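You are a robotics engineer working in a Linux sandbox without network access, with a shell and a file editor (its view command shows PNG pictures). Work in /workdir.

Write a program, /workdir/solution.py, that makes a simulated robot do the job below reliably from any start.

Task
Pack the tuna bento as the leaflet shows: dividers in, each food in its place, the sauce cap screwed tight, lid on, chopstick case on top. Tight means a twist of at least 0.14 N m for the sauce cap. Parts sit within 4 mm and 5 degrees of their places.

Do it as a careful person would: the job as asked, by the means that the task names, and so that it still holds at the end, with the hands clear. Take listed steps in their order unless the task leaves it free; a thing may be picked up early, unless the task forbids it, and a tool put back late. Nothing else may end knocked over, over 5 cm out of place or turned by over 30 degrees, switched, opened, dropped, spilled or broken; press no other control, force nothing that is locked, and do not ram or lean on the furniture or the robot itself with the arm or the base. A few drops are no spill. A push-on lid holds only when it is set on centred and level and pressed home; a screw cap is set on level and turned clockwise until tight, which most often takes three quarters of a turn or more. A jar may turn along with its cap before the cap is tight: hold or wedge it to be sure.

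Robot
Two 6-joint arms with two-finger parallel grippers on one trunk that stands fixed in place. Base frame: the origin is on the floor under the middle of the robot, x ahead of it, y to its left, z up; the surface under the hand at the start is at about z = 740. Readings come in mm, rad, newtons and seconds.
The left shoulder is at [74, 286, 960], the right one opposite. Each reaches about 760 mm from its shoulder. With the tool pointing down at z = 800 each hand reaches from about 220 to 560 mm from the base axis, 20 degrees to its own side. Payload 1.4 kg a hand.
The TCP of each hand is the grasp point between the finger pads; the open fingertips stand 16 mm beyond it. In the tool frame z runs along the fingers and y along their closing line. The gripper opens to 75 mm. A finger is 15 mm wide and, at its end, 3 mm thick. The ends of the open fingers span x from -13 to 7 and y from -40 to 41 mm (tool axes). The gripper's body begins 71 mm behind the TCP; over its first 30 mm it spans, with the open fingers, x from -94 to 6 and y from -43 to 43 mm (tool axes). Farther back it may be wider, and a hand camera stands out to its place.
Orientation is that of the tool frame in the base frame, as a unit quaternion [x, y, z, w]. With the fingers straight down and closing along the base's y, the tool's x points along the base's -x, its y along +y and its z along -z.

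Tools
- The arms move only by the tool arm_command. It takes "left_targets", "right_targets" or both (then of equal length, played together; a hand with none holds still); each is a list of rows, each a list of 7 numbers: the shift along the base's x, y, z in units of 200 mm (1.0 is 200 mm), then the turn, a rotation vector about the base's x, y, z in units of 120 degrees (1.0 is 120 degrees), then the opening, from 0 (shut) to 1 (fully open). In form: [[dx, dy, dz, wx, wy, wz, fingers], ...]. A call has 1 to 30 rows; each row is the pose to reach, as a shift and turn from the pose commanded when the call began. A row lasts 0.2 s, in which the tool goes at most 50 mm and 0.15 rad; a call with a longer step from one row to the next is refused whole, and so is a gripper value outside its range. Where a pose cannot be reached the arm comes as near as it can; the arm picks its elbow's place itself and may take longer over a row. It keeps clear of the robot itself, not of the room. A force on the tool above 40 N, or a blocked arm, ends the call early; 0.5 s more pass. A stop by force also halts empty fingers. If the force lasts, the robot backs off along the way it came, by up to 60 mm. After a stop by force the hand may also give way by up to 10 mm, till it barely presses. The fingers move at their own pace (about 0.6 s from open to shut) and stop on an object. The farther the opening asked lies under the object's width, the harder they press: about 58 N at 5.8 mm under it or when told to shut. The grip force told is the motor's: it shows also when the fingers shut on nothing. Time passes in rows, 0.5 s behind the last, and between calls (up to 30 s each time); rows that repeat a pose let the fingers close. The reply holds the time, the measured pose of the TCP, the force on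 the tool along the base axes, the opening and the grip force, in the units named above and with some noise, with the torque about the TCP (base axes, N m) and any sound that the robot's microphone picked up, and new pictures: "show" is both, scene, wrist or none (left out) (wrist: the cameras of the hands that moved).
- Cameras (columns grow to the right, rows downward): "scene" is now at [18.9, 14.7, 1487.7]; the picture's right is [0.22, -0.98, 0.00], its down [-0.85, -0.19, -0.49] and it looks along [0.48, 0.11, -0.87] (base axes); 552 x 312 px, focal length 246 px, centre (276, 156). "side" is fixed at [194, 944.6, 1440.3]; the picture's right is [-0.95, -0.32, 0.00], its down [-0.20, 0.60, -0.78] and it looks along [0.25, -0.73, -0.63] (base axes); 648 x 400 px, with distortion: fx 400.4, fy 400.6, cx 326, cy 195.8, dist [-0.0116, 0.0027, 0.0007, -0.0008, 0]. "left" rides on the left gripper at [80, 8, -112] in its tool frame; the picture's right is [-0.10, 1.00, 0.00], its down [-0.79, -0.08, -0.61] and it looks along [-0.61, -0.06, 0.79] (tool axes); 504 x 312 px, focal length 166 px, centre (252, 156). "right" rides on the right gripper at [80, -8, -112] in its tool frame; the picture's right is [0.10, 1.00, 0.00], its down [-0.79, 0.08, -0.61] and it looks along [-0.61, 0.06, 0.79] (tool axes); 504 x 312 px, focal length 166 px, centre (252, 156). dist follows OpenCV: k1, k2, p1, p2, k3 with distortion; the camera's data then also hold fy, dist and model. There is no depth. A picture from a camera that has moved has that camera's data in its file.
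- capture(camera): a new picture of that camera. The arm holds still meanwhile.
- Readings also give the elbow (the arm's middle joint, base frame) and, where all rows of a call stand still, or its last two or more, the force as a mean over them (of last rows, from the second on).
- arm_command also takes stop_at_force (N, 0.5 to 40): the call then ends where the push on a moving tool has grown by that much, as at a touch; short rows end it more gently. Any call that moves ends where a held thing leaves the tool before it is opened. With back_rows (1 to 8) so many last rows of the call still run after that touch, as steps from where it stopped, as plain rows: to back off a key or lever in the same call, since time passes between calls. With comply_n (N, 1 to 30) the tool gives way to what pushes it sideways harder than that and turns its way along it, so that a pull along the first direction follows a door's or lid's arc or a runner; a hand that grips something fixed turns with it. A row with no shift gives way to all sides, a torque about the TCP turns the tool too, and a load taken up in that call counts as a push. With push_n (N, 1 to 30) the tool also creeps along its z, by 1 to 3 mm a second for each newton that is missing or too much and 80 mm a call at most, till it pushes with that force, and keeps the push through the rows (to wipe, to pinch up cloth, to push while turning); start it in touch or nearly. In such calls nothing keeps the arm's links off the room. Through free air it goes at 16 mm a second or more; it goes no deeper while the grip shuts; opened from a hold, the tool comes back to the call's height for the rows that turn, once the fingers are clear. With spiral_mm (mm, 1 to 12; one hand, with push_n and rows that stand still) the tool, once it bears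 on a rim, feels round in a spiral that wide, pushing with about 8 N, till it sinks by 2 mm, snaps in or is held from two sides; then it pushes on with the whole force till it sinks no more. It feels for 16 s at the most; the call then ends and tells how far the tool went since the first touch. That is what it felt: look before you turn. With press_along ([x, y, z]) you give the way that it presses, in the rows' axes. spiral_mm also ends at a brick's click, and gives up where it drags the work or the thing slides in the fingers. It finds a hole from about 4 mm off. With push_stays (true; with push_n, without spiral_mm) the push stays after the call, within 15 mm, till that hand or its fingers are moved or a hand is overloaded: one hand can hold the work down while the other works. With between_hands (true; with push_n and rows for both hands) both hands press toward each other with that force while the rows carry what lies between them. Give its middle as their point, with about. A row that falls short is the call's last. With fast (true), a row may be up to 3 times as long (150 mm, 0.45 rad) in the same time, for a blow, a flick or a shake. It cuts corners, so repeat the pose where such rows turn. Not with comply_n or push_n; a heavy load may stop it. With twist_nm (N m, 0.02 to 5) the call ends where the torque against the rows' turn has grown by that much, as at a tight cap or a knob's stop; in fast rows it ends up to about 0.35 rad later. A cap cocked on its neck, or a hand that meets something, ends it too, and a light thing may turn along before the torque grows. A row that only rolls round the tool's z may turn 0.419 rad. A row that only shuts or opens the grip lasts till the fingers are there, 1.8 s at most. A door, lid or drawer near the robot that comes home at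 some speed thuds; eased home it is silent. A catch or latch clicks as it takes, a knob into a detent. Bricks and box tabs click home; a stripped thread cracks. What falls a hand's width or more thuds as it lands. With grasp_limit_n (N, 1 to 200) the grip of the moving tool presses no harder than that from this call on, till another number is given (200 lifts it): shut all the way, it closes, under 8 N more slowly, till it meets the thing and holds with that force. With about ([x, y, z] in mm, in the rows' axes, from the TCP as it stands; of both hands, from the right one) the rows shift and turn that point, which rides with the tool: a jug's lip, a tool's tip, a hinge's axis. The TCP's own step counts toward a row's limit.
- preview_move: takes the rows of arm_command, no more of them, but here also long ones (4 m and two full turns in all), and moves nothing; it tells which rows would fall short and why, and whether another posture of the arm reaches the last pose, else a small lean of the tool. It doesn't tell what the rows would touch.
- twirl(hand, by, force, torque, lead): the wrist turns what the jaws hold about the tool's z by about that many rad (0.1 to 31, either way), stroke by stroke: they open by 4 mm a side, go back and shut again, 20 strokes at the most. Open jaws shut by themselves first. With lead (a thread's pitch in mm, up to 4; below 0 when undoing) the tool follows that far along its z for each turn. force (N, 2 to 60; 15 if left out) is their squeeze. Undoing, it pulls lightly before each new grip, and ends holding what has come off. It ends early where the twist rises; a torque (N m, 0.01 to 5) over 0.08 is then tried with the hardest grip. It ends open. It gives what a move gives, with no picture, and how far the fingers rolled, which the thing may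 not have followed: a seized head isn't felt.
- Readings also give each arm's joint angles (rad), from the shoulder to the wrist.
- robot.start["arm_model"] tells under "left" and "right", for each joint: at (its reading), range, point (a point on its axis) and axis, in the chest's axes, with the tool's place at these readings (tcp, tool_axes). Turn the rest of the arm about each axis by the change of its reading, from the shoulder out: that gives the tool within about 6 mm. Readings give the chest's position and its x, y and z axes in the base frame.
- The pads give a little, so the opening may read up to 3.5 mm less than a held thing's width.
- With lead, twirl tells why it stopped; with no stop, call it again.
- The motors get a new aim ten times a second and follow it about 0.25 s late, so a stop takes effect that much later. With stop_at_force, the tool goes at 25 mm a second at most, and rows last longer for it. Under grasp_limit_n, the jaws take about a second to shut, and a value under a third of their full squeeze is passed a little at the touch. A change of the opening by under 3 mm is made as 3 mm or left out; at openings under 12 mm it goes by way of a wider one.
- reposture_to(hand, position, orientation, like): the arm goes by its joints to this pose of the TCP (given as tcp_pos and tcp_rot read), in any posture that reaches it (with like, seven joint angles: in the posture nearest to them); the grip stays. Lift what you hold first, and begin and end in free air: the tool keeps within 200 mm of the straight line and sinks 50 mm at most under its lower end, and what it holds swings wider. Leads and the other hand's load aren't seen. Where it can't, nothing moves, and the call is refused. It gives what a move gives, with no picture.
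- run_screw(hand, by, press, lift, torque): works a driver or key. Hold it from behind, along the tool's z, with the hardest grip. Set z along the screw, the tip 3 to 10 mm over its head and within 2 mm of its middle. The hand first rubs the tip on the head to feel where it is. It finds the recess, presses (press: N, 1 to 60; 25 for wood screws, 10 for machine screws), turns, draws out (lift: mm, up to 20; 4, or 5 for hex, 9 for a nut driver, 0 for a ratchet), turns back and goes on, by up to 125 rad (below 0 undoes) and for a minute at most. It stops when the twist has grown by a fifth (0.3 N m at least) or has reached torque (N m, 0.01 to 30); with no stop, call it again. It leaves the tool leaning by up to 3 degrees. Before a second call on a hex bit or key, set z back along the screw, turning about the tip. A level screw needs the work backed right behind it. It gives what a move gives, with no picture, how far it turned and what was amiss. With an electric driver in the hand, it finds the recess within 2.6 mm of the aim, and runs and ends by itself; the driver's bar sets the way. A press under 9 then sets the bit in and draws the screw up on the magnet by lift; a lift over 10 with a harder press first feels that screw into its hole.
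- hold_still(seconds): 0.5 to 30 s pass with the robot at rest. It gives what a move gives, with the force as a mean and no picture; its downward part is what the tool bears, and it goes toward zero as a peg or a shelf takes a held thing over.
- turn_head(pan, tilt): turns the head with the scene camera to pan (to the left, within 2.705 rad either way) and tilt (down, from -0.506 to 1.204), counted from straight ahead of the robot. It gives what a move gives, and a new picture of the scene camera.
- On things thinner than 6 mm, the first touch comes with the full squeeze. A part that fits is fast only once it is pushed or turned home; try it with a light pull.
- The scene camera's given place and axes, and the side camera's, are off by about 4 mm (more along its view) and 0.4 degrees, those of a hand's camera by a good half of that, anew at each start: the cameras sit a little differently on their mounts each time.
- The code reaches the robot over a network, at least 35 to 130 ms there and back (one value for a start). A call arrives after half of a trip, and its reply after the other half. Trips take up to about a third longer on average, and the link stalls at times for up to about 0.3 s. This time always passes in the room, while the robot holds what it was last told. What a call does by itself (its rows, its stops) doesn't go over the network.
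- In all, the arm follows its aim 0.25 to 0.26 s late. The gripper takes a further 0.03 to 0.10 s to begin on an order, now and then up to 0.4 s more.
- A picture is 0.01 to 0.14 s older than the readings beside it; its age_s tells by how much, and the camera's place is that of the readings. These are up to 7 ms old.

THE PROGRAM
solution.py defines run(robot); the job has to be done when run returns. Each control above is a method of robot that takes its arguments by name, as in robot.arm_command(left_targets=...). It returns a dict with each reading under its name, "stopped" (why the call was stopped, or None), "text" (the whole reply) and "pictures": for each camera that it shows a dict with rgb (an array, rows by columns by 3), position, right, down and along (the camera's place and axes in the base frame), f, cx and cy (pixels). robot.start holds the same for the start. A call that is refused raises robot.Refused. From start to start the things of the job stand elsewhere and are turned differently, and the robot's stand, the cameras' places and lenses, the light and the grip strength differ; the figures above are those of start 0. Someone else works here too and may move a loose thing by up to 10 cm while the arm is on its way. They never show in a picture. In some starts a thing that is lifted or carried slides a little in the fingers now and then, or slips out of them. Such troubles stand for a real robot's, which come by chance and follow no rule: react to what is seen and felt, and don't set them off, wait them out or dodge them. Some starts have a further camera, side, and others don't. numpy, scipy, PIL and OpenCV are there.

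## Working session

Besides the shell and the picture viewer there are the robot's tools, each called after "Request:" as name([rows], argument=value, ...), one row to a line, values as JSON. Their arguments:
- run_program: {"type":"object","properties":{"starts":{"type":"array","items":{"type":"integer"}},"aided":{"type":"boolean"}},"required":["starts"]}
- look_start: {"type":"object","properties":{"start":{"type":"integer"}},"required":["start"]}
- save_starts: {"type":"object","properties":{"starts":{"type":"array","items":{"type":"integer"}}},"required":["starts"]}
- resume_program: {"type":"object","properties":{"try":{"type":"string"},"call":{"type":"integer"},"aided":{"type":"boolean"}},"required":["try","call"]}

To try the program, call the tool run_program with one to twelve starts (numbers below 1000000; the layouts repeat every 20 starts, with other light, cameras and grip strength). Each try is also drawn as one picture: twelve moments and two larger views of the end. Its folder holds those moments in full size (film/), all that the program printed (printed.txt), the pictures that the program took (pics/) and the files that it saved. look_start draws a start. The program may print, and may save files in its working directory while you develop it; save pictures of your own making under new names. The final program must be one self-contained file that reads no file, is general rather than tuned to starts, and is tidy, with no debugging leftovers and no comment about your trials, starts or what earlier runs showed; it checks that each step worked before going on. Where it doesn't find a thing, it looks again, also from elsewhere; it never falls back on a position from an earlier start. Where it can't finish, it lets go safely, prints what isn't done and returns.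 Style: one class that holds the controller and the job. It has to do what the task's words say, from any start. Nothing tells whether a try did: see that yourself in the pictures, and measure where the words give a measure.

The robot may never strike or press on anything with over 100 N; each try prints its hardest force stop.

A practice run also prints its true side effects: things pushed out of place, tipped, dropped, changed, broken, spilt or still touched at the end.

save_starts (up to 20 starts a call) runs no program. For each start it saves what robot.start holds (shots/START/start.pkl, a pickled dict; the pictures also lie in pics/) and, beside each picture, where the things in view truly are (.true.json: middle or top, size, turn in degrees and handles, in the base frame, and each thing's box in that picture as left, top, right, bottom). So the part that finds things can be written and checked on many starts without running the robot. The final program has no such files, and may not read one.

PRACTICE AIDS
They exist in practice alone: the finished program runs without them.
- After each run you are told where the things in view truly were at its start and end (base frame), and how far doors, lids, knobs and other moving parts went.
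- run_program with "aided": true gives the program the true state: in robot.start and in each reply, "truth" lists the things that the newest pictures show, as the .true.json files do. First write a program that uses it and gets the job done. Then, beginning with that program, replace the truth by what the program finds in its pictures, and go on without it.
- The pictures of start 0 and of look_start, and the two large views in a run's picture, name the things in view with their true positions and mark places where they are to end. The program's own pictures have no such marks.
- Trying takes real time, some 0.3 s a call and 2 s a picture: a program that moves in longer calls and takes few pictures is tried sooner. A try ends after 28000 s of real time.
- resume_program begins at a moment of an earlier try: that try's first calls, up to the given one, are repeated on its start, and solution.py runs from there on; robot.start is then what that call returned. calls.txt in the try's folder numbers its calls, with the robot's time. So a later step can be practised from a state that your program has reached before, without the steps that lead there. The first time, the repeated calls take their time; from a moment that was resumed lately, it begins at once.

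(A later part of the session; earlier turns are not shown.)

```bash
cd /workdir; cat src/15_vision.py src/16_room.py src/17_match.py src/18_grips.py
```

```text
# ---------------------------------------------------------------- pictures

LEVELS = 44
CELL = 3.0
OPPONENT = np.array([[0.7, -0.7, 0], [0.4, 0.4, -0.8], [0.23, 0.23, 0.23]], np.float32)


def colour_features(rgb):
    total = rgb.sum(-1) + 30
    return 100 * np.stack([np.log(total / 480), (rgb[..., 0] - rgb[..., 1]) / total,
                           (rgb[..., 1] - rgb[..., 2]) / total], -1)


def colour_table():
    """For each material and colour bin: from 1 (looks like it) to -1 (looks like something else)."""
    level = (np.arange(LEVELS) + 0.5)**2 * 400 / LEVELS**2
    features = colour_features(np.c_[tuple(grid(level, level, level))])
    fits = []
    for values in COLOURS.values():
        mean, spread, (ya, yb, ab) = np.reshape(values, (3, 3))
        cov = np.outer(spread, spread) * [[1, ya, yb], [ya, 1, ab], [yb, ab, 1]] + np.diag([0, 0.4, 0.4])
        away = features - mean
        fits.append(-4 * np.log1p((away @ inv(cov) * away).sum(1) / 5) - np.log(np.linalg.det(cov)) / 2)
    fits = np.array(fits)
    rivals = [np.delete(fits, k, 0).max(0).clip(-13) for k in range(len(fits))]
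    table = np.clip((fits - rivals + 1.2) / 2.5, -1, 1).astype(np.float32)
    glossy = [table[[MATERIALS.index(name) for name in names]].max(0) for names in GLOSSY.values()]
    dark, glare = glossy[-2:]
    return np.r_[table, glossy, [np.maximum(dark, np.minimum(glare, 0.1)), 0.6 * dark.clip(0)]]


LIKENESS = colour_table()


def board_balance(pixels):
    """Gains that give the board its usual hue, from pixels most of which show it; None if they are too few."""
    pixels = pixels[(pixels[:, 1] > 50) & (pixels[:, 0] < 252)] + 1.0
    hue = pixels / pixels[:, 1:2] / [1.105, 1, 0.765]
    hue = hue[(abs(hue[:, 0] - 1) < 0.2) & (abs(hue[:, 2] - 1) < 0.25)]
    if len(hue) < 150:
        return None
    return 1 / np.median(hue[hue[:, 0] < np.quantile(hue[:, 0], 0.25) + 0.04], 0)


def make_view(picture):
    pose = shift(*picture['position'])
    pose[:3, :3] = Rotation.from_matrix(np.c_[picture['right'], picture['down'], picture['along']]).as_matrix()
    return SimpleNamespace(pose=pose, hand=None, f=picture['f'], centre=np.array([picture['cx'], picture['cy']]) - 0.5,
                           bins=picture['rgb'].reshape(-1, 3), free=np.ones(picture['rgb'].shape[:2], np.uint8))


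def develop(view, rgb, gains):
    """Evens out light and colour cast, and sorts the pixels into colour bins."""
    rgb = rgb.astype(np.float32) * (gains * 105 / rgb.mean()).astype(np.float32)
    level = np.minimum(np.sqrt(cv2.GaussianBlur(rgb, (0, 0), 0.5) / 400) * LEVELS, LEVELS - 1).astype(np.int32)
    view.bins = level.reshape(-1, 3) @ np.array([LEVELS**2, LEVELS, 1], np.int32)
    view.colour = cv2.GaussianBlur(rgb @ OPPONENT.T, (0, 0), 0.6)


def project(view, points):
    """Pixels of points given in the camera's frame."""
    return points[..., :2] / np.maximum(points[..., 2:], 1) * view.f + view.centre


def look_up(view, pixels):
    """Colour bins at these pixels, and whether the pixels show the room rather than the hand."""
    rows, columns = view.free.shape
    u, v = np.moveaxis((pixels + 0.5).astype(np.int32), -1, 0)
    inside = (u > 0) & (u < columns - 1) & (v > 0) & (v < rows - 1)
    index = np.where(inside, v * columns + u, 0)
    return view.bins[index], inside & (view.free.ravel()[index] > 0)


def mask_hand(view, opening):
    """Marks the pixels that the view's own fingers and gripper cover."""
    to_camera = inv(CAMERA_MOUNT[view.hand])
    parts = [finger[(finger[:, 2] <= top) & (finger[:, 2] >= top - 30)]
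             for finger in finger_points(opening, 6) for top in (16, -2, -26, -44)]
    for part in parts + [np.c_[tuple(grid([-94, 8], [-48, 48], [-69, -101]))]]:
        hull = cv2.convexHull(project(view, carry(to_camera, part)).round().astype(np.int32))
        cv2.fillConvexPoly(view.free, hull, 0)
        cv2.polylines(view.free, [hull], True, 0, 7)


def hidden(eye, points, blocks):
    """Which points lie behind one of the blocks, which are (inverse poses, half sizes)."""
    into, half = blocks
    if not len(half):
        return np.zeros(len(points), bool)
    start = carry(into, eye[None])
    ray = carry(into, points) - start + 1e-9
    enter, leave = (-np.sign(ray) * half[:, None] - start) / ray, (np.sign(ray) * half[:, None] - start) / ray
    enter, leave = enter.max(-1), leave.min(-1)
    return ((enter < leave) & (enter > 0) & (enter < 1 - 2.5 / norm(ray, axis=-1))).any(0)


def agreement(view, shape, poses, blocks):
    """How many pixels speak for each pose less those against it, and how many pixels the shape covers in view.

    poses and blocks are in the camera's frame; what is hidden is judged at the first pose.
    """
    points = carry(poses[0], shape.points)
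    keep = (shape.normal[shape.face] @ poses[0, :3, :3].T * unit(points)).sum(1) < 0.45
    keep[keep] = ~hidden(np.zeros(3), points[keep], blocks)
    if shape.lined:
        keep &= ~hidden(inv(poses[0])[:3, 3], shape.points, (shift(*-shape.boxes[:, 0].T), shape.boxes[:, 1] - 1))
    poses, face = poses.astype(np.float32), shape.face[keep]
    points = carry(poses, shape.points[keep].astype(np.float32))
    normals = shape.normal[face].astype(np.float32) @ np.swapaxes(poses[:, :3, :3], 1, 2)
    bins, seen = look_up(view, project(view, points))
    cover = np.maximum(-np.einsum('pnk,pnk->pn', normals, points), 0) / np.maximum(points[..., 2], 30)**3
    cover = cover * (seen & (points[..., 2] > 30)) * shape.patch * view.f**2
    return (cover * LIKENESS[shape.material[face], bins]).sum(1), cover.sum(1)


def search(view, shape, pose, cov, blocks, rng, rounds=5, count=160):
    """The pose near this one (camera frame; cov in the shape's own) that the colours speak for most.

    Returns the pose, the agreeing area in square mm and the share of the visible area that agrees.
    """
    def rate(steps):
        return np.array(agreement(view, shape, pose @ twist(steps), blocks)) * (max(pose[2, 3], 30) / view.f)**2

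    size = 4 * np.prod(np.sort(shape.half)[1:])
    root = np.linalg.cholesky(cov + 1e-10 * np.eye(6))
    mean, spread = np.zeros(6), 1.3 * np.eye(6)
    for _ in range(rounds):
        draws = np.vstack([mean, mean + rng.standard_normal((count, 6)) @ spread.T])
        merit = 40 * rate(draws @ root.T)[0] / size - (draws**2).sum(1) / 2
        best = draws[np.argsort(-merit)[:count // 10]]
        mean = np.average(best, 0, np.linspace(1, 0.1, len(best)))
        spread = np.linalg.cholesky(np.cov(best.T) + 0.1 * spread @ spread.T)
    area, cover = rate((root @ mean)[None])[:, 0]
    return pose @ twist(root @ mean), area, area / max(cover, 0.15 * size)


def edge_points(view, shape, pose, blocks):
    """Points along the edges that show at this pose, their normals in the picture, and the faces on either side."""
    facing = ((inv(pose)[:3, 3] - shape.middle) * shape.normal).sum(1) > 0
    sides = np.where(facing[shape.sides[:, :1]], shape.sides, shape.sides[:, ::-1])
    crease = facing[sides[:, 1]] | shape.lined
    shows = facing[sides[:, 0]] & (~crease | (np.diff(shape.material[sides])[:, 0] != 0))
    length = np.cumsum(norm(shape.ends[:, 1] - shape.ends[:, 0], axis=1) * shows)
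    count = int(np.clip(length[-1] / 2, 2, 240))
    along = (np.arange(count) + 0.5) / count * length[-1]
    edge = np.searchsorted(length, along)
    tangent = unit(shape.ends[edge, 1] - shape.ends[edge, 0])
    points = shape.ends[edge, 1] - tangent * (length[edge] - along)[:, None]
    seen = carry(pose, points)
    pixels = project(view, seen)
    normal = unit(project(view, carry(pose, points + tangent)) - pixels)[:, ::-1] * [1, -1]
    inward = project(view, carry(pose, points + unit(shape.middle[sides[edge, 0]] - points))) - pixels
    normal *= -np.sign((inward * normal).sum(1, keepdims=True))
    keep = look_up(view, pixels)[1] & (seen[:, 2] > 30) & ~hidden(np.zeros(3), seen, blocks)
    return points[keep], pixels[keep], normal[keep], shape.material[sides[edge[keep]]], crease[edge[keep]]


def find_edges(view, shape, pixels, normal, materials, crease, reach):
    """Offset of the picture's edge along each normal, and its weight.

    The materials' likeness tells roughly where the edge is; the steepest change of colour tells exactly.
    """
    steps = np.arange(-reach - 3, reach + 3.01, 0.5)
    line = (pixels[:, None] + normal[:, None] * steps[:, None]).astype(np.float32)
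    bins, seen = look_up(view, line)
    belongs = np.where(crease[:, None], (LIKENESS[materials[:, :1], bins] - LIKENESS[materials[:, 1:], bins]) / 2,
                       LIKENESS[np.unique(shape.material)[:, None, None], bins].max(0))
    drop = sum(belongs[:, 6 - k:len(steps) - 6 - k] - belongs[:, 6 + k:len(steps) - 6 + k] for k in (1, 2, 3, 4)) / 8
    rows = np.arange(len(pixels))[:, None]
    rough = (drop * (1 - 0.3 * (steps[6:-6] / reach)**2)).argmax(1)[:, None] + 6
    colour = cv2.remap(view.colour, line[..., 0], line[..., 1], cv2.INTER_CUBIC, borderMode=cv2.BORDER_REPLICATE)
    near = colour[rows, rough + np.arange(-6, 7)]
    profile = (near * unit(near[:, 2:5].sum(1) - near[:, 8:11].sum(1))[:, None]).sum(-1)
    slope = profile[:, :-4] - profile[:, 4:]
    peak = slope[:, 1:-1].argmax(1)[:, None] + 1
    before, top, after = slope[rows, peak + [-1, 0, 1]].T
    offset = steps[rough + peak - 4][:, 0] + (before - after) / 4 / np.minimum(before - 2 * top + after, -1e-3)
    good = (top > 4) & (top >= np.maximum(before, after)) & seen[rows, rough + [-3, 3]].all(1)
    good &= drop[rows, rough - 6][:, 0] > 0.25
    return np.where(good, offset, 0), good / (0.3 + 5 / np.maximum(top, 1))**2


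def fit_edges(view, shape, pose, cov, blocks, reaches=(4, 3, 2, 2)):
    """Fits the shape's edges, starting from a pose (camera frame) that is known within cov.

    Returns the pose that the edges alone ask for, its information matrix and the share of edge points found.
    A seventh unknown takes up how much blur widens the outline.
    """
    prior = np.zeros((7, 7))
    prior[:6, :6], prior[6, 6] = inv(cov + 1e-8 * np.eye(6)), 1 / 0.45**2
    state = np.zeros(7)
    for reach in reaches:
        now = pose @ twist(state[:6])
        points, pixels, normal, materials, crease = edge_points(view, shape, now, blocks)
        if len(points) < 12:
            return pose, np.zeros((6, 6)), 0.0
        offset, weight = find_edges(view, shape, pixels, normal, materials, crease, reach)
        seen = carry(now, points)
        pull = np.c_[normal, -(normal * seen[:, :2]).sum(1) / seen[:, 2]] * view.f / seen[:, 2:] @ now[:3, :3]
        slopes = np.c_[pull, np.cross(points, pull), ~crease | shape.lined]
        wanted = offset + slopes[:, :6] @ state[:6]
        for _ in range(4):
            miss = wanted - slopes @ state
            weighted = slopes.T * weight * min(1, 60 / len(points)) / (1 + (miss / (0.25 * reach))**2)
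            info, force = weighted @ slopes, weighted @ wanted
            state = np.linalg.solve(info + prior, force)
    share = np.mean((weight > 0) & (abs(wanted - slopes @ state) < 0.9))
    blur = info[:6, 6] / (info[6, 6] + prior[6, 6])
    info, force = info[:6, :6] - np.outer(blur, info[6, :6]), force[:6] - blur * force[6]
    return pose @ twist(np.linalg.solve(info + 1e-3 * prior[:6, :6], force + 1e-3 * prior[:6, :6] @ state[:6])), \
        info, share


# ---------------------------------------------------------------- distances

def distances(points, solids):
    """Distance of each point from the nearest solid (pose, half sizes, corner radius), up to 60 mm."""
    flat = points.reshape(-1, 3).astype(np.float32)
    least, low, high = np.full(len(flat), 60.0), flat.min(0, initial=1e4), flat.max(0, initial=-1e4)
    for pose, half, corner in solids:
        middle, extent = pose[:3, 3], abs(pose[:3, :3]) @ half + 60
        if (middle - extent < high).all() and (middle + extent > low).all():
            near = np.flatnonzero(abs(flat[:, 2] - middle[2]) < extent[2])
            near = near[(abs(flat[near, :2] - middle[:2]) < extent[:2]).all(1)]
            x, y, z = (abs((flat[near] - middle) @ pose[:3, :3]) - half + [corner, corner, 0]).T
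            side = np.hypot(x.clip(0), y.clip(0)) + np.minimum(np.maximum(x, y), 0) - corner
            gap = np.hypot(side.clip(0), z.clip(0)) + np.minimum(np.maximum(side, z), 0)
            least[near] = np.minimum(least[near], gap)
    return least.reshape(points.shape[:-1])


def hand_points(opening, step=5):
    """Balls (x, y, z, radius) that stand for the hand, in the tool's frame."""
    fingers = finger_points(opening, step).reshape(-1, 3)
    return np.r_[np.c_[fingers, np.zeros(len(fingers))], np.c_[BODY_POINTS, np.full(len(BODY_POINTS), 8)]]


def opened(balls, openings):
    """The points of a shut hand's balls, with the fingers moved to each of these openings."""
    sides = np.repeat([1, -1, 0], [(len(balls) - len(BODY_POINTS)) // 2] * 2 + [len(BODY_POINTS)])
    return balls[:, :3] + sides[:, None] * [0, 0.5, 0] * openings[..., None, None]


def corner_points(shape, step=12):
    """Points along the edges of the shape's bulk."""
    x, y, z = shape.half
    if not shape.period:
        angle, height = grid(np.arange(16) * np.pi / 8, [-z, z])
        return np.c_[x * np.cos(angle), x * np.sin(angle), height]
    points = np.c_[tuple(grid(*(np.linspace(-1, 1, int(2 * half / step) + 2) for half in shape.half)))]
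    return points[(abs(points) == 1).sum(1) >= 2] * shape.half


def straight(start, goal, step, slow=True):
    """Poses along a straight way, at most step mm apart, closer together towards the end."""
    way = untwist(inv(start) @ goal)
    count = max(norm(way[:3]) / step, norm(way[3:]) * 250 / step, 1)
    share = np.linspace(0, 1, int(count) + 2)[1:]
    return start @ twist((share * (1.6 - 0.6 * share) if slow else share)[:, None] * way)


def covered(view, blocks):
    """A copy of the view in which these blocks (camera frame) count as not seen."""
    rows, columns = view.free.shape
    v, u = grid(np.arange(2, rows, 4), np.arange(2, columns, 4))
    behind = hidden(np.zeros(3), 2e3 * np.c_[(np.c_[u, v] - view.centre) / view.f, np.ones(len(u))], blocks)
    behind = cv2.resize(behind.reshape(rows // 4, -1).astype(np.uint8), (columns, rows))
    return SimpleNamespace(**{**vars(view), 'free': view.free * (1 - behind)})


def resting_turns(kind, tumbled):
    """The ways in which a thing may lie, upright first, each with the height of its middle.

    Things that look alike from above and below, or from all sides, have fewer ways that can be told apart.
    """
    shape = SHAPES[kind]
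    x, y, z = shape.half
    ways = [(np.eye(4), z)]
    if shape.small and kind not in ('rice ball', 'cap'):
        ways += [(turn(1, np.pi / 2), x)] + [(turn(1, np.pi), z)] * (tumbled and kind not in ('roll', 'omelette'))
    if kind.endswith('divider') and tumbled:
        ways += [(turn(0, np.pi / 2), y)]
    return ways


def outline_share(view, shape, pose, blocks):
    """The share of the shape's edges that the picture shows at this pose (camera frame)."""
    _, pixels, normal, materials, crease = edge_points(view, shape, pose, blocks)
    if len(pixels) < 8:
        return 0.0
    return np.mean(find_edges(view, shape, pixels, normal, materials, crease, 2)[1] > 0)


def matches(sights, shape, rest, ground, count):
    """Places and yaws at which the shape's top, turned by `rest`, matches the pictures best.

    ground is a grid of points, CELL apart, at the height of that top.
    """
    cells, points = ground.shape[:2], ground.reshape(-1, 3).astype(np.float32)
    upward = (shape.normal[shape.face] @ rest[2, :3]).clip(0)
    materials = np.unique(shape.material[shape.face[upward > 0.3]])
    maps, weights = np.zeros((len(materials), len(points)), np.float32), 1e-4
    for view, to_camera, _ in sights:
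        seen = carry(to_camera.astype(np.float32), points)
        bins, free = look_up(view, project(view, seen))
        weight = free * (seen[:, 2] > 30) * (view.f / norm(seen, axis=1))**2 * (unit(seen) @ to_camera[:3, 2])**4
        maps, weights = maps + LIKENESS[materials[:, None], bins] * weight, weights + weight
    maps = ((maps - 1e-4) / weights).astype(np.float32).reshape(-1, *cells)
    maps -= np.array([cv2.GaussianBlur(each, (0, 0), 30 / CELL) for each in maps])
    reach = int(norm(shape.half) / CELL) + 1
    span = shape.period if rest[2, 2]**2 > 0.5 else 2 * np.pi
    best, best_yaw = np.full(cells, -np.inf), np.zeros(cells)
    for yaw in np.arange(0, span + 1e-3, min(0.5, 6 / shape.half.max())):
        spots = (carry(turn(2, yaw) @ rest, shape.points)[:, :2] / CELL).round().astype(int) + reach
        score = 0
        for material, likeness in zip(materials, maps):
            kernel = np.zeros((2 * reach + 1,) * 2, np.float32)
            np.add.at(kernel, tuple(spots.T), upward * (shape.material[shape.face] == material) * shape.patch)
            score = score + cv2.filter2D(likeness, -1, kernel, borderType=cv2.BORDER_CONSTANT)
        best_yaw[score > best], best = yaw, np.maximum(best, score)
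    found = []
    while len(found) < count and best.max() > 0:
        cell = np.unravel_index(best.argmax(), cells)
        found.append(shift(*ground[cell][:2]) @ turn(2, best_yaw[cell]) @ rest)
        best[norm(ground - ground[cell], axis=2) < 24] = 0
    return found


# ---------------------------------------------------------------- grips and places

HOVER = 55.0
FINE = np.array([1.0, 1.0, 1.5, 0.02, 0.02, 0.02])
PITCHES = np.array([-45, -35, -25, -16, -8, 0, 8, 16, 25, 33, 40, 45, 48]) * DEG
# Where things are taken if not across their middle: x, y, z, the hand's heading, width, depth of the tips, cost.
HANDLES = {
    'box': [(0, y, 20, heading, 4.6, 16, 0) for y in (-85.8, 85.8) for heading in (0, 180)]
    + [(x, y, 20, heading, 4.6, 16, 0.8) for x in (-121.5, 121.5) for y in (-25, 25) for heading in (90, 270)],
    'long divider': [(34, 0, 13, 180, 5, 16, 0), (-34, 0, 13, 0, 5, 16, 0)],
    'short divider': [(x, 0, 13, heading, 5, 16, 0.5 * ((x > 0) == (heading == 0)))
                      for x in (-24, 24) for heading in (0, 180)],
    'lid': [(0, 0, 5, heading, 33, 3.5, 0) for heading in (0, 180)]
    + [(0, y, 5, heading, 3.6, 3.5, 3) for y in (-14.7, 14.7) for heading in (0, 180)],
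    'case': [(x, 0, 0, heading, 22, depth, cost) for heading in (0, 180)
             for x, depth, cost in ((0, 4.5, 0), (0, -4.5, 1.2), (-60, 4.5, 0.8), (60, 4.5, 0.8))],
    'closed pot': [(0, 0, 12, heading, 38.8, 3.5, 0) for heading in range(0, 360, 15)],
}
SQUEEZE = {'box': 58, 'long divider': 58, 'short divider': 58, 'lid': 30, 'case': 25, 'pot': 15, 'cap': 30,
           'closed pot': 30}
SOFT_SQUEEZE = 4
# The leaflet's places: x to the right and y to the back for someone who faces the gold fan, and the turn.
PLACES = {'long divider': [(0, 0, 0)], 'short divider': [(-40.2, 0, 90), (40.2, 0, 90)],
          'tuna': [(-24.5, 43, 0), (24.5, 43, 0), (0, 43, 0)], 'omelette': [(64, 43, 0), (98, 43, 0)],
          'rice ball': [(-99, 43, 0), (-63, 43, 0)], 'ginger cup': [(18.75, -43, 0)], 'bean cup': [(-18.75, -43, 0)],
          'roll': [(-99, -43, 0), (-63, -43, 0)], 'pot': [(81, -43, 0)]}
LID_PLACE, CASE_PLACE = shift(z=32.5), shift(z=40.5)
# The left arm's joint angles at which it shows the pot to the right hand, and the twist that it gives the cap.
SHOWING, TIGHT = np.array([-0.35, 0.52, 1.7, 0.15, -0.55, 0]), 0.2


def resting_frame(shape, pose):
    """The turn, in a thing's own frame, whose z is the axis that points most nearly up."""
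    up = pose[2, :3]
    if abs(up[2]) > norm(up[:2]):
        return turn(1, np.pi * (up[2] < 0))
    heading = np.arctan2(up[1], up[0])
    return turn(2, np.round(heading / (np.pi / 2)) * np.pi / 2 if shape.period else heading) @ turn(1, np.pi / 2)


def handles(kind, pose):
    """Where a thing that lies like this can be taken: poses in its frame whose y is the closing line, and for
    each the width, the depth of the fingertips, the cost, and how far along and up the grip may be shifted."""
    shape = SHAPES[kind]
    rest = resting_frame(shape, pose) if shape.small else np.eye(4)
    half = abs(rest[:3, :3].T) @ shape.half if shape.period else np.roll(shape.half, int(abs(rest[2, 2]) < 0.5))
    circular = not shape.period and abs(rest[2, 2]) > 0.5
    if kind in HANDLES and (shape.period or circular):
        rows = [row + (0, 0) for row in HANDLES[kind]]
    else:
        deepest = max(half[2] - 4.5, 3)
        rows = [(0, 0, 0, heading, 2 * half[int(heading % 180 == 0)], depth, 0.1 * (deepest - depth),
                 max(half[int(heading % 180 > 0)] - 9, 0) * (not circular), 0.3 * half[2])
                for heading in range(0, 360, 15 if circular else 90) for depth in {deepest, 3, 0.5}]
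    x, y, z, heading, *figures = np.array(rows).T
    return rest @ shift(x, y, z) @ turn(2, heading * DEG), np.array(figures).T


def grip_poses(anchors, figures, draws):
    """The tool's poses for grips at these handles, the same once the pads have set the thing straight between
    them, and their costs.  A draw is pitch, skew, incline and the shares of the shifts along and up."""
    (_, depth, cost, along, rise), (pitch, skew, incline, *shares) = figures.T, draws.T
    along, rise = along * shares[0], rise * shares[1]
    anchors, hand = anchors @ shift(along, 0, rise), turn(1, pitch) @ FLIP @ shift(2.5, 0, depth - 16)
    return (anchors @ turn(2, skew) @ turn(0, incline) @ hand, anchors @ turn(0, incline / 2 * (rise > 0)) @ hand,
            cost + 1.2 * abs(pitch) + 4 * abs(skew) + 4 * abs(incline) + 0.06 * abs(along) + 0.15 * rise)


def backed(tools, distance):
    """The tool's poses drawn upward by this distance, in the plane of its fingers."""
    way = unit([0, 0, 1] - tools[..., :3, 1] * tools[..., 2:3, 1]) * np.asarray(distance)[..., None]
    return shift(*np.moveaxis(way, -1, 0)) @ tools
```

```bash
cd /workdir; cat src/20_class.py src/25_track.py
```

```text
# ---------------------------------------------------------------- the controller and the job

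KINDS = (['box', 'lid', 'case', 'long divider'] + ['short divider'] * 2 + ['tuna'] * 3 + ['omelette'] * 2
         + ['rice ball'] * 2 + ['ginger cup', 'bean cup'] + ['roll'] * 2 + ['pot', 'cap'])
PARKED = {'left': np.array([1.25, -0.15, 1.5, 1.4, 0, 0]), 'right': np.array([-0.15, -0.4, 1.3, 1.4, 0, 0])}
JOINT_LEVER = np.array([400, 450, 450, 250, 180, 120])
JOINT_JOLT = np.array([2, 5, 5, 4, 2.5, 2.5]) / 1e3
JOINT_CHOICES = np.c_[tuple(grid(*[[0, 1]] * 6))][1:]


class BentoPacker:
    def __init__(self, robot):
        self.robot = robot
        self.rng = np.random.default_rng(0)
        self.arms = {hand: SimpleNamespace(q=None, goal=None, command=None, slack=np.zeros(6), width=75.0,
                                           opening=75.0, margin=45, hold=0, hold_cov=None, errors=ERROR_MEAN.copy(),
                                           rows=np.arange(36) + 36 * k)
                     for k, hand in enumerate(SIDE)}
        self.things = [SimpleNamespace(kind=kind, shape=SHAPES[kind], pose=None, holder=None, doubtful=False,
                                       tumbled=False, place=None, heading=np.zeros(3),
                                       rows=np.arange(6) + 72 + 6 * k)
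                       for k, kind in enumerate(KINDS)]
        self.box, self.lid, self.case, *self.dividers = self.things[:6]
        self.pot, self.cap = self.things[-2:]
        self.cov = np.diag(np.r_[ERROR_SPREAD, ERROR_SPREAD, np.zeros(6 * len(KINDS))]**2)
        self.gains, self.fixtures, self.floors, self.board, self.leaflet = {}, [], [], None, None
        self.front, self.examined = np.eye(4), None
        self.take_readings(robot.start)

    # ------------------------------------------------------------ moving the arms

    def take_readings(self, reply):
        for hand, arm in self.arms.items():
            angles, side = reply[hand + '_joint angles'], SIDE[hand]
            tool = forward(hand, [-side * angles[0], angles[1], angles[3], angles[4],
                                  side * (angles[5] - np.pi / 2), side * angles[6]])
            tool[:3, 3] = reply[hand + '_tcp_pos']
            self.joints_moved(arm, inverse(hand, tool))
            arm.width = reply[hand + '_width']
        return reply

    def joints_moved(self, arm, q):
        """Follows the joints' play; the wandering part of the errors is forgotten with the way covered."""
        if arm.q is not None:
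            moved = np.sign(q - arm.q) * np.maximum(abs(q - arm.q) - 0.0015, 0)
            arm.slack = np.clip(arm.slack + moved / 0.003, -1, 1)
            kept, rows = np.exp(-norm(moved) / 0.6 - 0.2 * np.minimum(abs(moved) / 0.01, 1)), arm.rows[WANDER]
            arm.errors[WANDER] *= kept
            self.cov[rows] *= kept[:, None]
            self.cov[:, rows] *= kept
            self.cov[rows, rows] += (1 - kept**2) * ERROR_SPREAD[WANDER]**2
        arm.q = q
        if arm.command is None:
            arm.goal = q

    def tool(self, hand):
        arm = self.arms[hand]
        return true_tool(hand, arm.q, arm.slack, arm.errors)

    def joints_for(self, hand, tools):
        """The readings at which the tool truly has these poses, coming from where the arm is."""
        arm, q = self.arms[hand], inverse(hand, tools)
        for _ in range(3):
            slack = np.clip(arm.slack + (q - arm.q) / 0.006, -1, 1)
            q = inverse(hand, forward(hand, q) @ inv(true_tool(hand, q, slack, arm.errors)) @ tools)
        return q

    def regain_command(self, hand):
        """Rows count from the commanded pose, which is unknown at the start and after a stop: set it anew."""
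        arm = self.arms[hand]
        q = np.clip(arm.q, JOINT_LOW, JOINT_HIGH)
        tool = forward(hand, q)
        arm.command, arm.goal = q, q
        try:
            self.take_readings(self.robot.reposture_to(hand=hand, position=tool[:3, 3].tolist(),
                                                       orientation=Rotation.from_matrix(tool[:3, :3]).as_quat().tolist()))
        except self.robot.Refused:
            arm.command = arm.q

    def play(self, hand, commands, opening=None, **options):
        """Runs the arm through these joint commands; returns the last reply, or None if it was stopped."""
        arm = self.arms[hand]
        if arm.command is None:
            self.regain_command(hand)
        arm.opening = arm.opening if opening is None else float(np.clip(opening, 0, 75))
        dense = [arm.command]
        for q in commands:
            step = untwist(inv(forward(hand, dense[-1])) @ forward(hand, q))
            count = int(max(norm(step[:3]) / 44, norm(step[3:]) / 0.135, abs(q - dense[-1]).max() / 0.15)) + 1
            dense += list(np.linspace(dense[-1], q, count + 1)[1:])
        for first in range(1, len(dense), 30):
            start, tools = forward(hand, arm.command), forward(hand, dense[first:first + 30])
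            rows = np.c_[(tools - start)[:, :3, 3] / 200, untwist(tools @ inv(start))[:, 3:] / (120 * DEG),
                         np.full(len(tools), arm.opening / 75)]
            reply = self.take_readings(self.robot.arm_command(**{hand + '_targets': rows.tolist()}, **options))
            arm.command = dense[first + len(tools) - 1]
            if reply['stopped'] or any('out of reach' in key for key in reply):
                for each in self.arms.values():
                    each.command, each.goal = None, each.q
                reply = None
                break
        self.check_hold(hand)
        return reply

    def check_hold(self, hand):
        arm, thing = self.arms[hand], self.held(hand)
        if thing is not None and arm.width < arm.hold:
            self.assume(thing, self.where(thing), np.eye(6))
            thing.doubtful = thing.tumbled = True
            raise RuntimeError(f'the {thing.kind} slipped out of the fingers')

    def follow(self, hand, path, opening=None, rest=2, **options):
        """Follows a path of readings, each joint led by as much as friction holds it back."""
        arm = self.arms[hand]
        if arm.command is None:
            self.regain_command(hand)
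        path = np.vstack([arm.goal, path])
        lag = friction_lag(hand, path)
        lead, commands = np.clip((arm.command - arm.goal) / lag[0], -1, 1), []
        for k in range(1, len(path)):
            lead = np.clip(lead + (path[k] - path[k - 1]) / 0.004, -1, 1)
            commands.append(path[k] + lead * lag[k])
        arm.goal = path[-1]
        return self.play(hand, commands + commands[-1:] * rest, opening, **options)

    def sweep(self, hand, way, pace):
        """A path by the joints through these angles, which slows down towards each of them."""
        path = [self.arms[hand].goal]
        for goal in way:
            start = path[-1]
            step = untwist(inv(forward(hand, start)) @ forward(hand, goal))
            count = max(norm(step[:3]) / 34, norm(step[3:]) / 0.11, abs(goal - start).max() / 0.11) / pace
            if count > 0.05:
                share = np.r_[np.linspace(0, 1 - 0.4 / max(count, 1), int(count) + 2)[1:], 1]
                path += list(start + share[:, None] * (goal - start))
        return path[1:] + path[-1:]

    def miss(self, hand, target):
        return untwist(inv(self.tool(hand)) @ target)

    def settle(self, hand, target, tolerance, tries=6):
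        """Works the tool up to this pose against the joints' friction, moving as few joints as will do."""
        arm, tolerance = self.arms[hand], np.array(tolerance)
        for _ in range(tries):
            miss = self.miss(hand, target) / tolerance
            if arm.command is None or abs(miss).max() < 1:
                break
            slopes = (untwist(inv(forward(hand, arm.q)) @ forward(hand, arm.q + 1e-5 * np.eye(6))) / tolerance).T * 1e5
            some = slopes * JOINT_CHOICES[:, None]
            ways = np.linalg.solve(np.swapaxes(some, 1, 2) @ some + 400 * np.eye(6), (miss @ some)[..., None])[..., 0]
            jolt = JOINT_CHOICES @ (norm(slopes, axis=0) * JOINT_JOLT)**2
            way = ways[np.argmin(((ways @ slopes.T - miss)**2).sum(1) + 0.4 * jolt)]
            sign = np.sign(way)
            lead = np.maximum(friction_lag(hand, arm.q) + arm.errors[12:18] * (1 - sign * arm.slack) + abs(way),
                              sign * (arm.command - arm.q) + np.maximum(0.002, 0.6 * abs(way)))
            self.play(hand, [np.where(sign, arm.q + sign * lead, arm.command)] * 3)
        arm.goal = arm.q

    # ------------------------------------------------------------ seeing

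    def view_of(self, camera, picture):
        view = make_view(picture)
        if camera in self.arms:
            arm = self.arms[camera]
            self.joints_moved(arm, inverse(camera, view.pose @ inv(CAMERA_MOUNT[camera])))
            view.hand, view.q, view.slack = camera, arm.q, arm.slack
            mask_hand(view, arm.width)
        spots = np.c_[tuple(grid(np.linspace(-0.9, 0.9, 30), np.linspace(-0.95, 0.95, 70), [1]))] * BOARD_HALF
        board = shift(470, 80, BOARD_Z - 5) if self.board is None else self.board
        pixels, seen = look_up(view, project(view, carry(inv(self.camera(view)) @ board, spots)))
        balance = board_balance(pixels[seen])
        if balance is not None:
            self.gains.setdefault(camera, []).append(balance)
        develop(view, picture['rgb'], np.median(self.gains.get(camera, [np.ones(3)])[-9:], 0))
        return view

    def picture(self, camera):
        return self.view_of(camera, self.robot.capture(camera=camera)['pictures'][camera])

    def camera(self, view):
        if view.hand is None:
            return view.pose
        errors = self.arms[view.hand].errors
        return true_tool(view.hand, view.q, view.slack, errors) @ true_mount(view.hand, errors)

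    def frame(self, holder):
        """A thing's pose is kept in the frame of what holds it: a hand, the box, or None for the room."""
        return np.eye(4) if holder is None else self.where(self.box) if holder == 'box' else self.tool(holder)

    def where(self, thing):
        return self.frame(thing.holder) @ thing.pose

    def known(self, without=()):
        return [thing for thing in self.things if thing.pose is not None and all(thing is not x for x in without)]

    def blocks(self, frame=np.eye(4), without=()):
        """The boxes that stand for all known things but these, in this frame."""
        known = self.known(without)
        into = [shift(*-thing.shape.boxes[:, 0].T) @ inv(self.where(thing)) @ frame for thing in known]
        return (np.concatenate(into + [np.zeros((0, 4, 4))]),
                np.concatenate([thing.shape.boxes[:, 1] for thing in known] + [np.zeros((0, 3))]))

    def spread(self, thing, pose, sideways, up, tilt, yaw):
        """Covariance in a thing's own frame, from spreads along and about the room's axes."""
        yaw = yaw if thing.shape.period or tilt_of(pose) > 1 else 0
        axes = np.kron(np.eye(2), pose[:3, :3])
        return axes.T @ np.diag(np.square([sideways, sideways, up, tilt, tilt, yaw])) @ axes

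    def assume(self, thing, pose, cov, holder=None):
        """Starts a thing's estimate afresh from its pose in the room."""
        thing.pose, thing.holder = inv(self.frame(holder)) @ pose, holder
        self.cov[thing.rows], self.cov[:, thing.rows] = 0, 0
        self.cov[np.ix_(thing.rows, thing.rows)] = cov

    def loosen(self, thing, sideways, up=0.0, tilt=0.0, yaw=0.0):
        self.cov[np.ix_(thing.rows, thing.rows)] += self.spread(thing, self.where(thing), sideways, up, tilt, yaw)

    def expect(self, view, thing, change=np.zeros(84)):
        """The thing's pose in the camera's frame, and its slopes by the arms' errors, the box's pose and its own."""
        changes = change + np.vstack([np.zeros(84), 1e-5 * np.eye(84)])
        errors = {hand: arm.errors + changes[:, arm.rows] for hand, arm in self.arms.items()}
        camera = true_tool(view.hand, view.q, view.slack, errors[view.hand]) @ true_mount(view.hand, errors[view.hand])
        frame = np.eye(4)
        if thing.holder == 'box':
            frame = self.where(self.box) @ twist(changes[:, self.box.rows])
        elif thing.holder:
            arm = self.arms[thing.holder]
            frame = true_tool(thing.holder, arm.q, arm.slack, errors[thing.holder])
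        poses = inv(camera) @ frame @ thing.pose @ twist(changes[:, 78:])
        return poses[0], untwist(inv(poses[0]) @ poses[1:]).T / 1e-5

    def fuse(self, view, thing, seen, info, limit):
        """Kalman update with a pose seen by a hand's camera; refused if it surprises by more than limit."""
        rows = np.r_[:78, thing.rows]
        noise = np.diag(np.square([0.15] * 3 + [0.2 / thing.shape.half.max()] * 3))
        change = np.zeros(len(self.cov))
        for _ in range(3):
            expected, slopes = self.expect(view, thing, change[rows])
            news = untwist(inv(expected) @ seen) + slopes @ change[rows]
            shared = self.cov[:, rows] @ slopes.T
            trust = np.linalg.solve(np.eye(6) + info @ (1.01 * slopes @ shared[rows] + noise), info)
            change = shared @ trust @ news
        if news @ trust @ news > limit:
            return False
        self.cov -= shared @ trust @ shared.T
        self.cov = (self.cov + self.cov.T) / 2
        for arm in self.arms.values():
            arm.errors = arm.errors + change[arm.rows]
        for other in self.known():
            other.pose = other.pose @ twist(change[other.rows])
        return True

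    def observe(self, view, thing, limit=35):
        """Looks for the thing where it is expected and takes in what the view shows; False if it isn't there."""
        rows = np.r_[:78, thing.rows]
        pose, slopes = self.expect(view, thing)
        cov = slopes @ self.cov[np.ix_(rows, rows)] @ slopes.T
        blocks = self.blocks(self.camera(view), [thing])
        if thing.holder == view.hand and self.arms[view.hand].width > 18:
            view = SimpleNamespace(**{**vars(view), 'free': np.ones_like(view.free)})
        blur = np.sqrt(np.trace(cov[:3, :3]) + np.trace(cov[3:, 3:]) * thing.shape.half.max()**2)
        start, _, share = search(view, thing.shape, pose, cov, blocks, self.rng, int(np.clip(2 * np.log(blur), 0, 7)))
        if blur > 8:
            cov = cov * (8 / blur)**2 + np.diag(np.square([1.5] * 3 + [0.015] * 3))
        seen, info, found = fit_edges(view, thing.shape, start, 4 * cov, blocks,
                                      (3, 2, 2) if thing.shape.small or blur < 4 else (8, 5, 3, 2, 2))
        self.stats = share, found, start, seen
        return share > 0.2 and found > 0.3 and self.fuse(view, thing, seen, info, limit)

    def shown(self, view, thing):
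        """The share of the thing's outline that ought to show in the view."""
        camera = self.camera(view)
        points = carry(inv(camera) @ self.where(thing), corner_points(thing.shape) * [1, 1, 0] + [0, 0, thing.shape.half[2]])
        free = look_up(view, project(view, points))[1] & (points[:, 2] > 30)
        return np.mean(free & ~hidden(np.zeros(3), points, self.blocks(camera, [thing])))
```

```bash
cd /workdir; cat src/27_find.py src/30_plan.py
```

```text
    # ------------------------------------------------------------ finding

    def in_box(self, point):
        return (self.box.pose is not None and self.box.holder is None
                and (abs((inv(self.box.pose) @ [*point[:2], self.box.pose[2, 3], 1])[:2]) < self.box.shape.half[:2]).all())

    def beyond_board(self, points):
        """How far these points lie outside the board's edge."""
        local = (points[..., :2] - self.board[:2, 3]) @ self.board[:2, :2]
        return (abs(local) - BOARD_HALF[:2]).max(-1)

    def resting(self, thing, pose, height):
        """The ways in which the thing may rest at about this place and turn: poses, each with its covariance."""
        sideways, yaw = 4 + thing.shape.half.max() / 30, min(0.2, 5 / thing.shape.half.max())
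        at = lambda level: shift(z=level + height - pose[2, 3]) @ pose
        flat = lambda level, up, tilt: (at(level), self.spread(thing, pose, sideways, up, tilt, yaw))
        if self.board is None:
            return [flat(BOARD_Z, 3, 0.025)]
        if thing is not self.box and self.in_box(pose[:3, 3]):
            floor = self.box.pose[2, 3] + FLOOR_Z
            return [flat(floor, 1, 0.01), flat(floor + 6, 5, 0.3), flat(floor + 24, 8, 0.3)]
        beyond = self.beyond_board(pose[:3, 3])
        if not thing.shape.small:
            corners = self.beyond_board(carry(pose, corner_points(thing.shape, 50)))
            if corners.max() < 0 or corners.min() > 10:
                return [flat(BOARD_Z if beyond < 0 else TABLE_Z, 0.5, 0.003)]
            return [flat(BOARD_Z - 1 if beyond < 0 else TABLE_Z + 3, 2, 0.025)]
        ways = [flat(BOARD_Z, 1, 0.01)] * bool(beyond < 14) + [flat(TABLE_Z, 1, 0.01)] * bool(beyond > 0)
        if -8 < beyond < 30:
            outward = unit(self.beyond_board(pose[:3, 3] + np.eye(3)) - beyond)
            leaning = at(TABLE_Z + 5)
            leaning[:3, :3] = Rotation.from_rotvec(0.35 * np.cross([0, 0, 1], outward)).as_matrix() @ pose[:3, :3]
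            axis = np.r_[0, 0, 0, np.cross([0, 0, 1], outward) @ leaning[:3, :3]]
            ways.append((leaning, self.spread(thing, leaning, sideways, 1.5, 0.04, yaw) + np.outer(axis, axis) * 0.12**2))
        return ways

    def rated(self, sights, thing, pose, cov):
        """The best pose near this one, with how much the views that show it best speak for it."""
        def clarity(view, to_camera, _):
            points = carry(to_camera @ pose, thing.shape.points[::8])
            return np.mean(look_up(view, project(view, points))[1] * (points[:, 2] > 30))**3 / norm(points.mean(0))

        fits, weights = [], np.array([clarity(*sight) for sight in sights])
        for k in np.argsort(-weights)[:min(3, (weights > 0.3 * weights.max()).sum())]:
            view, to_camera, blocks = sights[k]
            seen, area, share = search(view, thing.shape, to_camera @ pose, cov, blocks, self.rng)
            fits.append((weights[k], area, share, outline_share(view, thing.shape, seen, blocks), inv(to_camera) @ seen))
        if not fits:
            return SimpleNamespace(share=0)
        weights, *figures, poses = (np.array(column) for column in zip(*fits))
        area, share, outline = np.average(figures, 1, weights)
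        pose = poses[np.argmax(weights * figures[2] * figures[1])]
        return SimpleNamespace(kind=thing.kind, pose=pose, cov=cov, share=share, outline=outline,
                               merit=area * share * outline * (0.8 if tilt_of(pose) > 1 else 1))

    def candidates(self, views, thing, region, count):
        """Where in the region (least x and y, greatest x and y) a thing of this kind may be, the likeliest first."""
        sights, found = [], []
        ground = np.stack(np.meshgrid(np.arange(*region[::2], CELL), np.arange(*region[1::2], CELL), BOARD_Z,
                                      indexing='ij'), -1)[:, :, 0]
        if thing.shape.small:
            ground[..., 2] += (TABLE_Z - BOARD_Z) * (self.beyond_board(ground) / 20).clip(0, 1)
        for view in views:
            camera = self.camera(view)
            into, half = blocks = self.blocks(camera, [thing])
            mask = (half[:, :2].min(1) < 50) | (not thing.shape.small)
            into, half = into[mask], half[mask]
            if self.leaflet:
                into, half = np.r_[into, [inv(self.leaflet[0]) @ camera]], np.r_[half, [self.leaflet[1]]]
            sights.append((covered(view, (into, half)), inv(camera), blocks))
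        for way, (rest, height) in enumerate(resting_turns(thing.kind, thing.tumbled)):
            top = ground + [0, 0, 2 * height - 4 if thing.shape.small else height]
            for match in matches(sights, thing.shape, rest, top, count):
                if not way or thing.tumbled or self.beyond_board(match[:3, 3]) > 0:
                    found += [self.rated(sights, thing, *each) for each in self.resting(thing, match, height)]
        return sorted([each for each in found if each.share > 0.2 and each.outline > 0.3], key=lambda each: -each.merit)

    def identify(self, views, things, region):
        """Gives these things the free places that suit them best in the views; returns those that got none."""
        missing, found = list(things), []
        for thing in missing:
            if thing.pose is not None:
                thing.heading = self.where(thing)[:3, 0]
            thing.pose, thing.holder = None, None
        for kind in sorted({thing.kind for thing in missing}):
            alike = [thing for thing in missing if thing.kind == kind]
            found += self.candidates(views, alike[0], region, len(alike) + 3)
        for each in sorted(found, key=lambda each: -each.merit):
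            thing = next((thing for thing in missing if thing.kind == each.kind), None)
            if thing is not None:
                core = carry(each.pose, corner_points(thing.shape) * 0.5)
                if distances(core, self.solids(room=False)).min() > 0:
                    inside = thing is not self.box and self.in_box(each.pose[:3, 3])
                    flip = turn(2, thing.shape.period * (each.pose[:3, 0] @ thing.heading < 0))
                    axes = np.kron(np.eye(2), flip[:3, :3])
                    self.assume(thing, each.pose @ flip, axes.T @ each.cov @ axes, 'box' if inside else None)
                    self.noted(thing, each, found)
                    missing = [other for other in missing if other is not thing]
        return missing

    def noted(self, thing, each, found):
        pass

    def look_over(self, hand, points, heights, count):
        """Pictures that show these points from near by and from several sides."""
        self.use(hand)
        arm, views = self.arms[hand], []
        tools, shows = self.outlooks(hand, points, heights)
        eyes = (tools @ CAMERA_MOUNT[hand])[:, :3, 3]
        rays, q = points - eyes[:, None], self.joints_for(hand, tools)
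        worth = shows * np.minimum(160 / norm(rays, axis=2), 1) * (-4 * unit(rays)[..., 2] - 2.5).clip(0, 1)
        rays = unit(rays)
        for _ in range(3 * count):
            gain = lambda some: worth[some].sum(1) * (1 - 0.08 * abs(q[some] - arm.q).max(1))
            best = np.argsort(-gain(np.arange(len(q))))[:40]
            if len(views) == count or not worth[best].any():
                break
            blocks = self.blocks(without=[thing for thing in self.things if thing.shape.small])
            clear = self.clearance(tools[best], self.bulk(hand, 75)) > arm.margin
            worth[best] *= clear[:, None] * ~np.array([hidden(eye, points, blocks) for eye in eyes[best]])
            best = best[np.argmax(gain(best))]
            if worth[best].any() and self.travel(hand, q[best], 75):
                views.append(self.picture(hand))
                self.take_bearings(views[-1])
                worth *= np.where(worth[best] > 0, 0.6 * (1 - (rays * rays[best]).sum(2).clip(0)**6), 1)
            worth[best] = 0
        return views

    def take_bearings(self, view):
        """Whatever large things the view shows keep the arm's errors known."""
        for thing in self.known():
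            if not thing.shape.small and not thing.doubtful and thing.holder is None and self.shown(view, thing) > 0.5:
                self.observe(view, thing)

    def nearer_hand(self, point):
        return 'left' if point[1] > 0 else 'right'

    def look_for(self, thing, point, radius, count):
        """Looks for the thing within this radius of the point."""
        spots = np.c_[tuple(grid(*(np.linspace(-0.7, 0.7, 4) * radius + point[k] for k in (0, 1)), [BOARD_Z + 25]))]
        views = self.look_over(self.nearer_hand(point), spots, (800, 860 + radius / 2), count)
        if not views or self.identify(views, [thing], np.r_[point[:2] - radius, point[:2] + radius]):
            return False
        if thing.shape.small and -16 < self.beyond_board(self.where(thing)[:3, 3]) < 34:
            self.loosen(thing, 2, 3, 0.12)
        thing.doubtful, self.examined = not any([self.observe(view, thing) for view in views]), thing
        return not thing.doubtful

    def table_views(self, count):
        """Pictures of the whole working area, and that area's bounds."""
        x, y = self.board[:2, 3]
        region = np.array([x - 210, y - 560, x + 230, y + 680])
        spots = np.c_[tuple(grid(np.arange(*region[::2], 55), np.arange(*region[1::2], 55), [BOARD_Z + 15]))]
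        sides = {'left': spots[:, 1] > y - 60, 'right': spots[:, 1] < y}
        return [view for hand in SIDE for view in self.look_over(hand, spots[sides[hand]], (900, 1010), count)], region

    def locate(self, thing, far=True):
        """Makes sure where a doubtful thing is: from near by, then round about, then all over the table."""
        if thing.holder in SIDE or thing.pose is not None and not thing.doubtful:
            return
        if thing.pose is not None:
            point = self.where(thing)[:3, 3]
            if self.look_for(thing, point, 30, 2):
                return
            if not self.look_for(thing, point, 140, 3):
                thing.pose = None
        for _ in range(2):
            if thing.pose is None and far:
                views, region = self.table_views(5)
                self.identify(views, [thing], region)
            if thing.pose is not None and self.look_for(thing, self.where(thing)[:3, 3], 30, 2):
                return
            thing.pose = None
        raise RuntimeError(f'the {thing.kind} is not to be found')

    def survey(self):
        """Finds the box and the dividers' rack from the head, learns the arms' errors there, then finds the rest."""
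        for hand in SIDE:
            self.park(hand)
        rack = SimpleNamespace(kind='rack', shape=SHAPES['rack'], tumbled=False)
        for pan, tilt in ((0.1, 1.05), (0.4, 0.95), (-0.2, 0.95), (0.1, 0.8)):
            views = [self.view_of('scene', self.robot.turn_head(pan=pan, tilt=tilt)['pictures']['scene'])]
            if not self.identify(views, [self.box], (200, -400, 800, 600)):
                racks = self.candidates(views, rack, (200, -400, 800, 600), 4)
                if racks:
                    break
        else:
            raise RuntimeError('the box and the dividers are not to be found')
        slot = shift(*racks[0].pose[:2, 3], BOARD_Z + 17) @ turn(2, wrap(yaw_of(racks[0].pose) + np.pi / 2, np.pi))
        self.set_room(slot @ shift(38))
        pose = slot @ shift(38) @ turn(2, np.pi / 2)
        self.assume(self.dividers[0], pose, self.spread(self.dividers[0], pose, 9, 0.5, 0.004, 0.02))
        self.assume(self.box, *self.resting(self.box, self.box.pose, 27.5)[0])
        self.loosen(self.box, 3)
        for hand in SIDE:
            self.calibrate(hand)
            self.set_room(self.dividers[0].pose @ turn(2, -np.pi / 2))
            for divider, y in zip(self.dividers[1:], (38, 76)):
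                pose = self.dividers[0].pose @ shift(y=y)
                self.assume(divider, pose, self.spread(divider, pose, 3, 0.5, 0.004, 0.015))
        views, region = self.table_views(5)
        self.identify(views, [self.lid, self.case], region)
        self.identify(views, [thing for thing in self.things if thing.shape.small], region)
        for thing in self.known([self.box] + self.dividers):
            thing.doubtful = self.beyond_board(thing.pose[:3, 3]) > -14

    # ------------------------------------------------------------ keeping clear

    def solids(self, without=(), floor=True, room=True):
        solids = self.fixtures + self.floors * floor if room else []
        for thing in self.known(without):
            if thing.holder not in SIDE:
                pose, shape = self.where(thing), thing.shape
                corner = 0 if shape.period else shape.half[0]
                solids += [(pose @ shift(*middle), half, corner) for middle, half in [*shape.boxes, *shape.panes]]
        return solids

    def clearance(self, tools, balls, without=(), floor=True):
        return (distances(carry(tools, balls[:, :3]), self.solids(without, floor)) - balls[:, 3]).min(-1)

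    def held(self, hand):
        return next((thing for thing in self.things if thing.holder == hand), None)

    def bulk(self, hand, opening):
        """Balls for the hand with what it holds."""
        thing, balls = self.held(hand), hand_points(opening, 8)
        if thing is not None:
            load = carry(thing.pose, corner_points(thing.shape))
            balls = np.r_[balls, np.c_[load, np.full(len(load), 12 * (thing is self.box))]]
        return balls

    def rough_joints(self, hand, tools):
        errors = self.arms[hand].errors
        return inverse(hand, tools) - errors[:6] - errors[6:12] * [0, 10, 5, 1, 0, 0]

    def awkwardness(self, hand, tools):
        """How near these poses are to the ends of the arm's reach; infinite beyond them."""
        q = self.rough_joints(hand, tools)
        margin = joint_margin(q)
        return np.where(margin > 0.07, (0.3 - margin).clip(0) * 4 + (0.85 - q[..., 2]).clip(0) * 2, np.inf)

    def route(self, hand, goal, balls, margin):
        """Joint angles to pass on the way to these, so that the hand keeps clear; None if there are none."""
        arm = self.arms[hand]
        ends = np.array([arm.goal, goal])
        tools = true_tool(hand, ends, 0, arm.errors)
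        room = np.minimum(self.clearance(tools, balls), margin)
        inward = unit([60, 300 * SIDE[hand]] - tools[:, :2, 3])
        ways = [ends]
        for rise, pull in sorted(zip(*grid([0, 20, 45, 75, 110, 160, 220], [0, 40, 100, 170])), key=sum):
            raised = shift(*(pull * inward).T, tools[:, 2, 3].max() + rise - tools[:, 2, 3]) @ tools
            above = np.clip(self.joints_for(hand, raised), JOINT_LOW + 0.05, JOINT_HIGH - 0.05)
            ways.append(np.r_[ends[:1], above, ends[1:]])
        for way in ways:
            path = np.vstack([np.linspace(a, b, int((abs(b - a) * JOINT_LEVER).sum() / 15) + 2)
                              for a, b in zip(way, way[1:])])
            gone = np.r_[0, np.cumsum(norm(np.diff(path, axis=0) * JOINT_LEVER, axis=1))]
            needed = np.minimum(np.minimum(room[0] + 0.15 * gone, room[1] + 0.15 * (gone[-1] - gone)), margin) - 2
            if (self.clearance(true_tool(hand, path, 0, arm.errors), balls) > needed).all():
                return way[1:]
        return None

    def travel(self, hand, goal, opening=None):
        """Takes the arm to these joint angles through free air."""
        arm = self.arms[hand]
        for _ in range(3):
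            if arm.command is None:
                self.regain_command(hand)
            width = arm.width if self.held(hand) else max(arm.width, opening or 0)
            way = self.route(hand, goal, self.bulk(hand, width), arm.margin)
            if way is None:
                return False
            pace, opening = (0.6, None) if self.held(hand) else (1.0, opening)
            if self.follow(hand, self.sweep(hand, way, pace), opening):
                return True
        return False

    def slide(self, hand, tool, speed=60, rest=2, **options):
        """Moves the tool straight to this pose, at about so many mm a second."""
        arm = self.arms[hand]
        if arm.command is None:
            self.regain_command(hand)
        path = self.joints_for(hand, straight(true_tool(hand, arm.goal, arm.slack, arm.errors), tool, speed / 5))
        if joint_margin(path[-1]) < -0.01:
            return None
        return self.follow(hand, np.clip(path, JOINT_LOW, JOINT_HIGH), rest=rest, **options)

    def park(self, hand):
        if abs(self.arms[hand].q - PARKED[hand]).max() > 0.1:
            self.travel(hand, PARKED[hand], 75)

    def use(self, hand):
        """Gets the other arm out of this one's way."""
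        for other in SIDE:
            if other != hand:
                self.park(other)

    # ------------------------------------------------------------ choosing views

    def outlooks(self, hand, points, heights, count=9000):
        """Random poses in reach near these points, and which points each one's camera sees beside the fingers."""
        draw = lambda low, high: self.rng.uniform(low, high, count)
        x, y, _ = points[self.rng.integers(len(points), size=count)].T
        reach = heights[1] - BOARD_Z
        tools = (shift(x + draw(-reach - 60, reach / 2), y + draw(-reach - 60, reach + 60), draw(*heights))
                 @ turn(2, draw(-np.pi, np.pi)) @ turn(0, draw(-0.4, 0.4)) @ turn(1, draw(-0.7, 0.5)) @ FLIP)
        tools = tools[self.awkwardness(hand, tools) < 1]
        seen = carry(inv(tools @ CAMERA_MOUNT[hand]), points)
        u, v = np.moveaxis(seen[..., :2] / seen[..., 2:].clip(1), -1, 0)
        return tools, (abs(u) < 1.3) & (abs(v) < 0.8) & ((v < -0.22) | (abs(u) > 0.8 + v) | (abs(u) < 0.1) & (v < 0.1))

    def calibrate(self, hand, count=7):
        """Learns the arm's errors from views of the box's rim in postures that differ much."""
        self.use(hand)
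        arm, visited = self.arms[hand], [self.arms[hand].q]
        for _ in range(2 * count):
            rim = carry(self.box.pose, corner_points(self.box.shape, 60))
            tools, shows = self.outlooks(hand, rim[rim[:, 2] > self.box.pose[2, 3]], (850, 1000), 14000)
            best = np.argsort(-shows.mean(1), kind='stable')[:150]
            best = best[self.clearance(tools[best], self.bulk(hand, 75)) > arm.margin]
            share = shows[best].mean(1)
            q = self.joints_for(hand, tools[best[share >= min(0.75, 0.9 * share.max(initial=0))]])
            novelty = norm((q[:, None] - np.array(visited)) * [2, 1.5, 1.5, 2, 2, 0.6], axis=2).min(1)
            goal = q[np.argmax(novelty - 0.2 * abs(q - arm.q).max(1))]
            if self.travel(hand, goal, 75):
                view = self.picture(hand)
                if self.observe(view, self.box):
                    visited.append(goal)
                    arm.margin = max(15, 45 - 8 * (len(visited) - 1))
                    if len(visited) > 4 and self.shown(view, self.dividers[0]) > 0.7:
                        self.observe(view, self.dividers[0])
            if len(visited) > count:
                return
        raise RuntimeError(f'the {hand} hand does not see the box where it is expected')
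```

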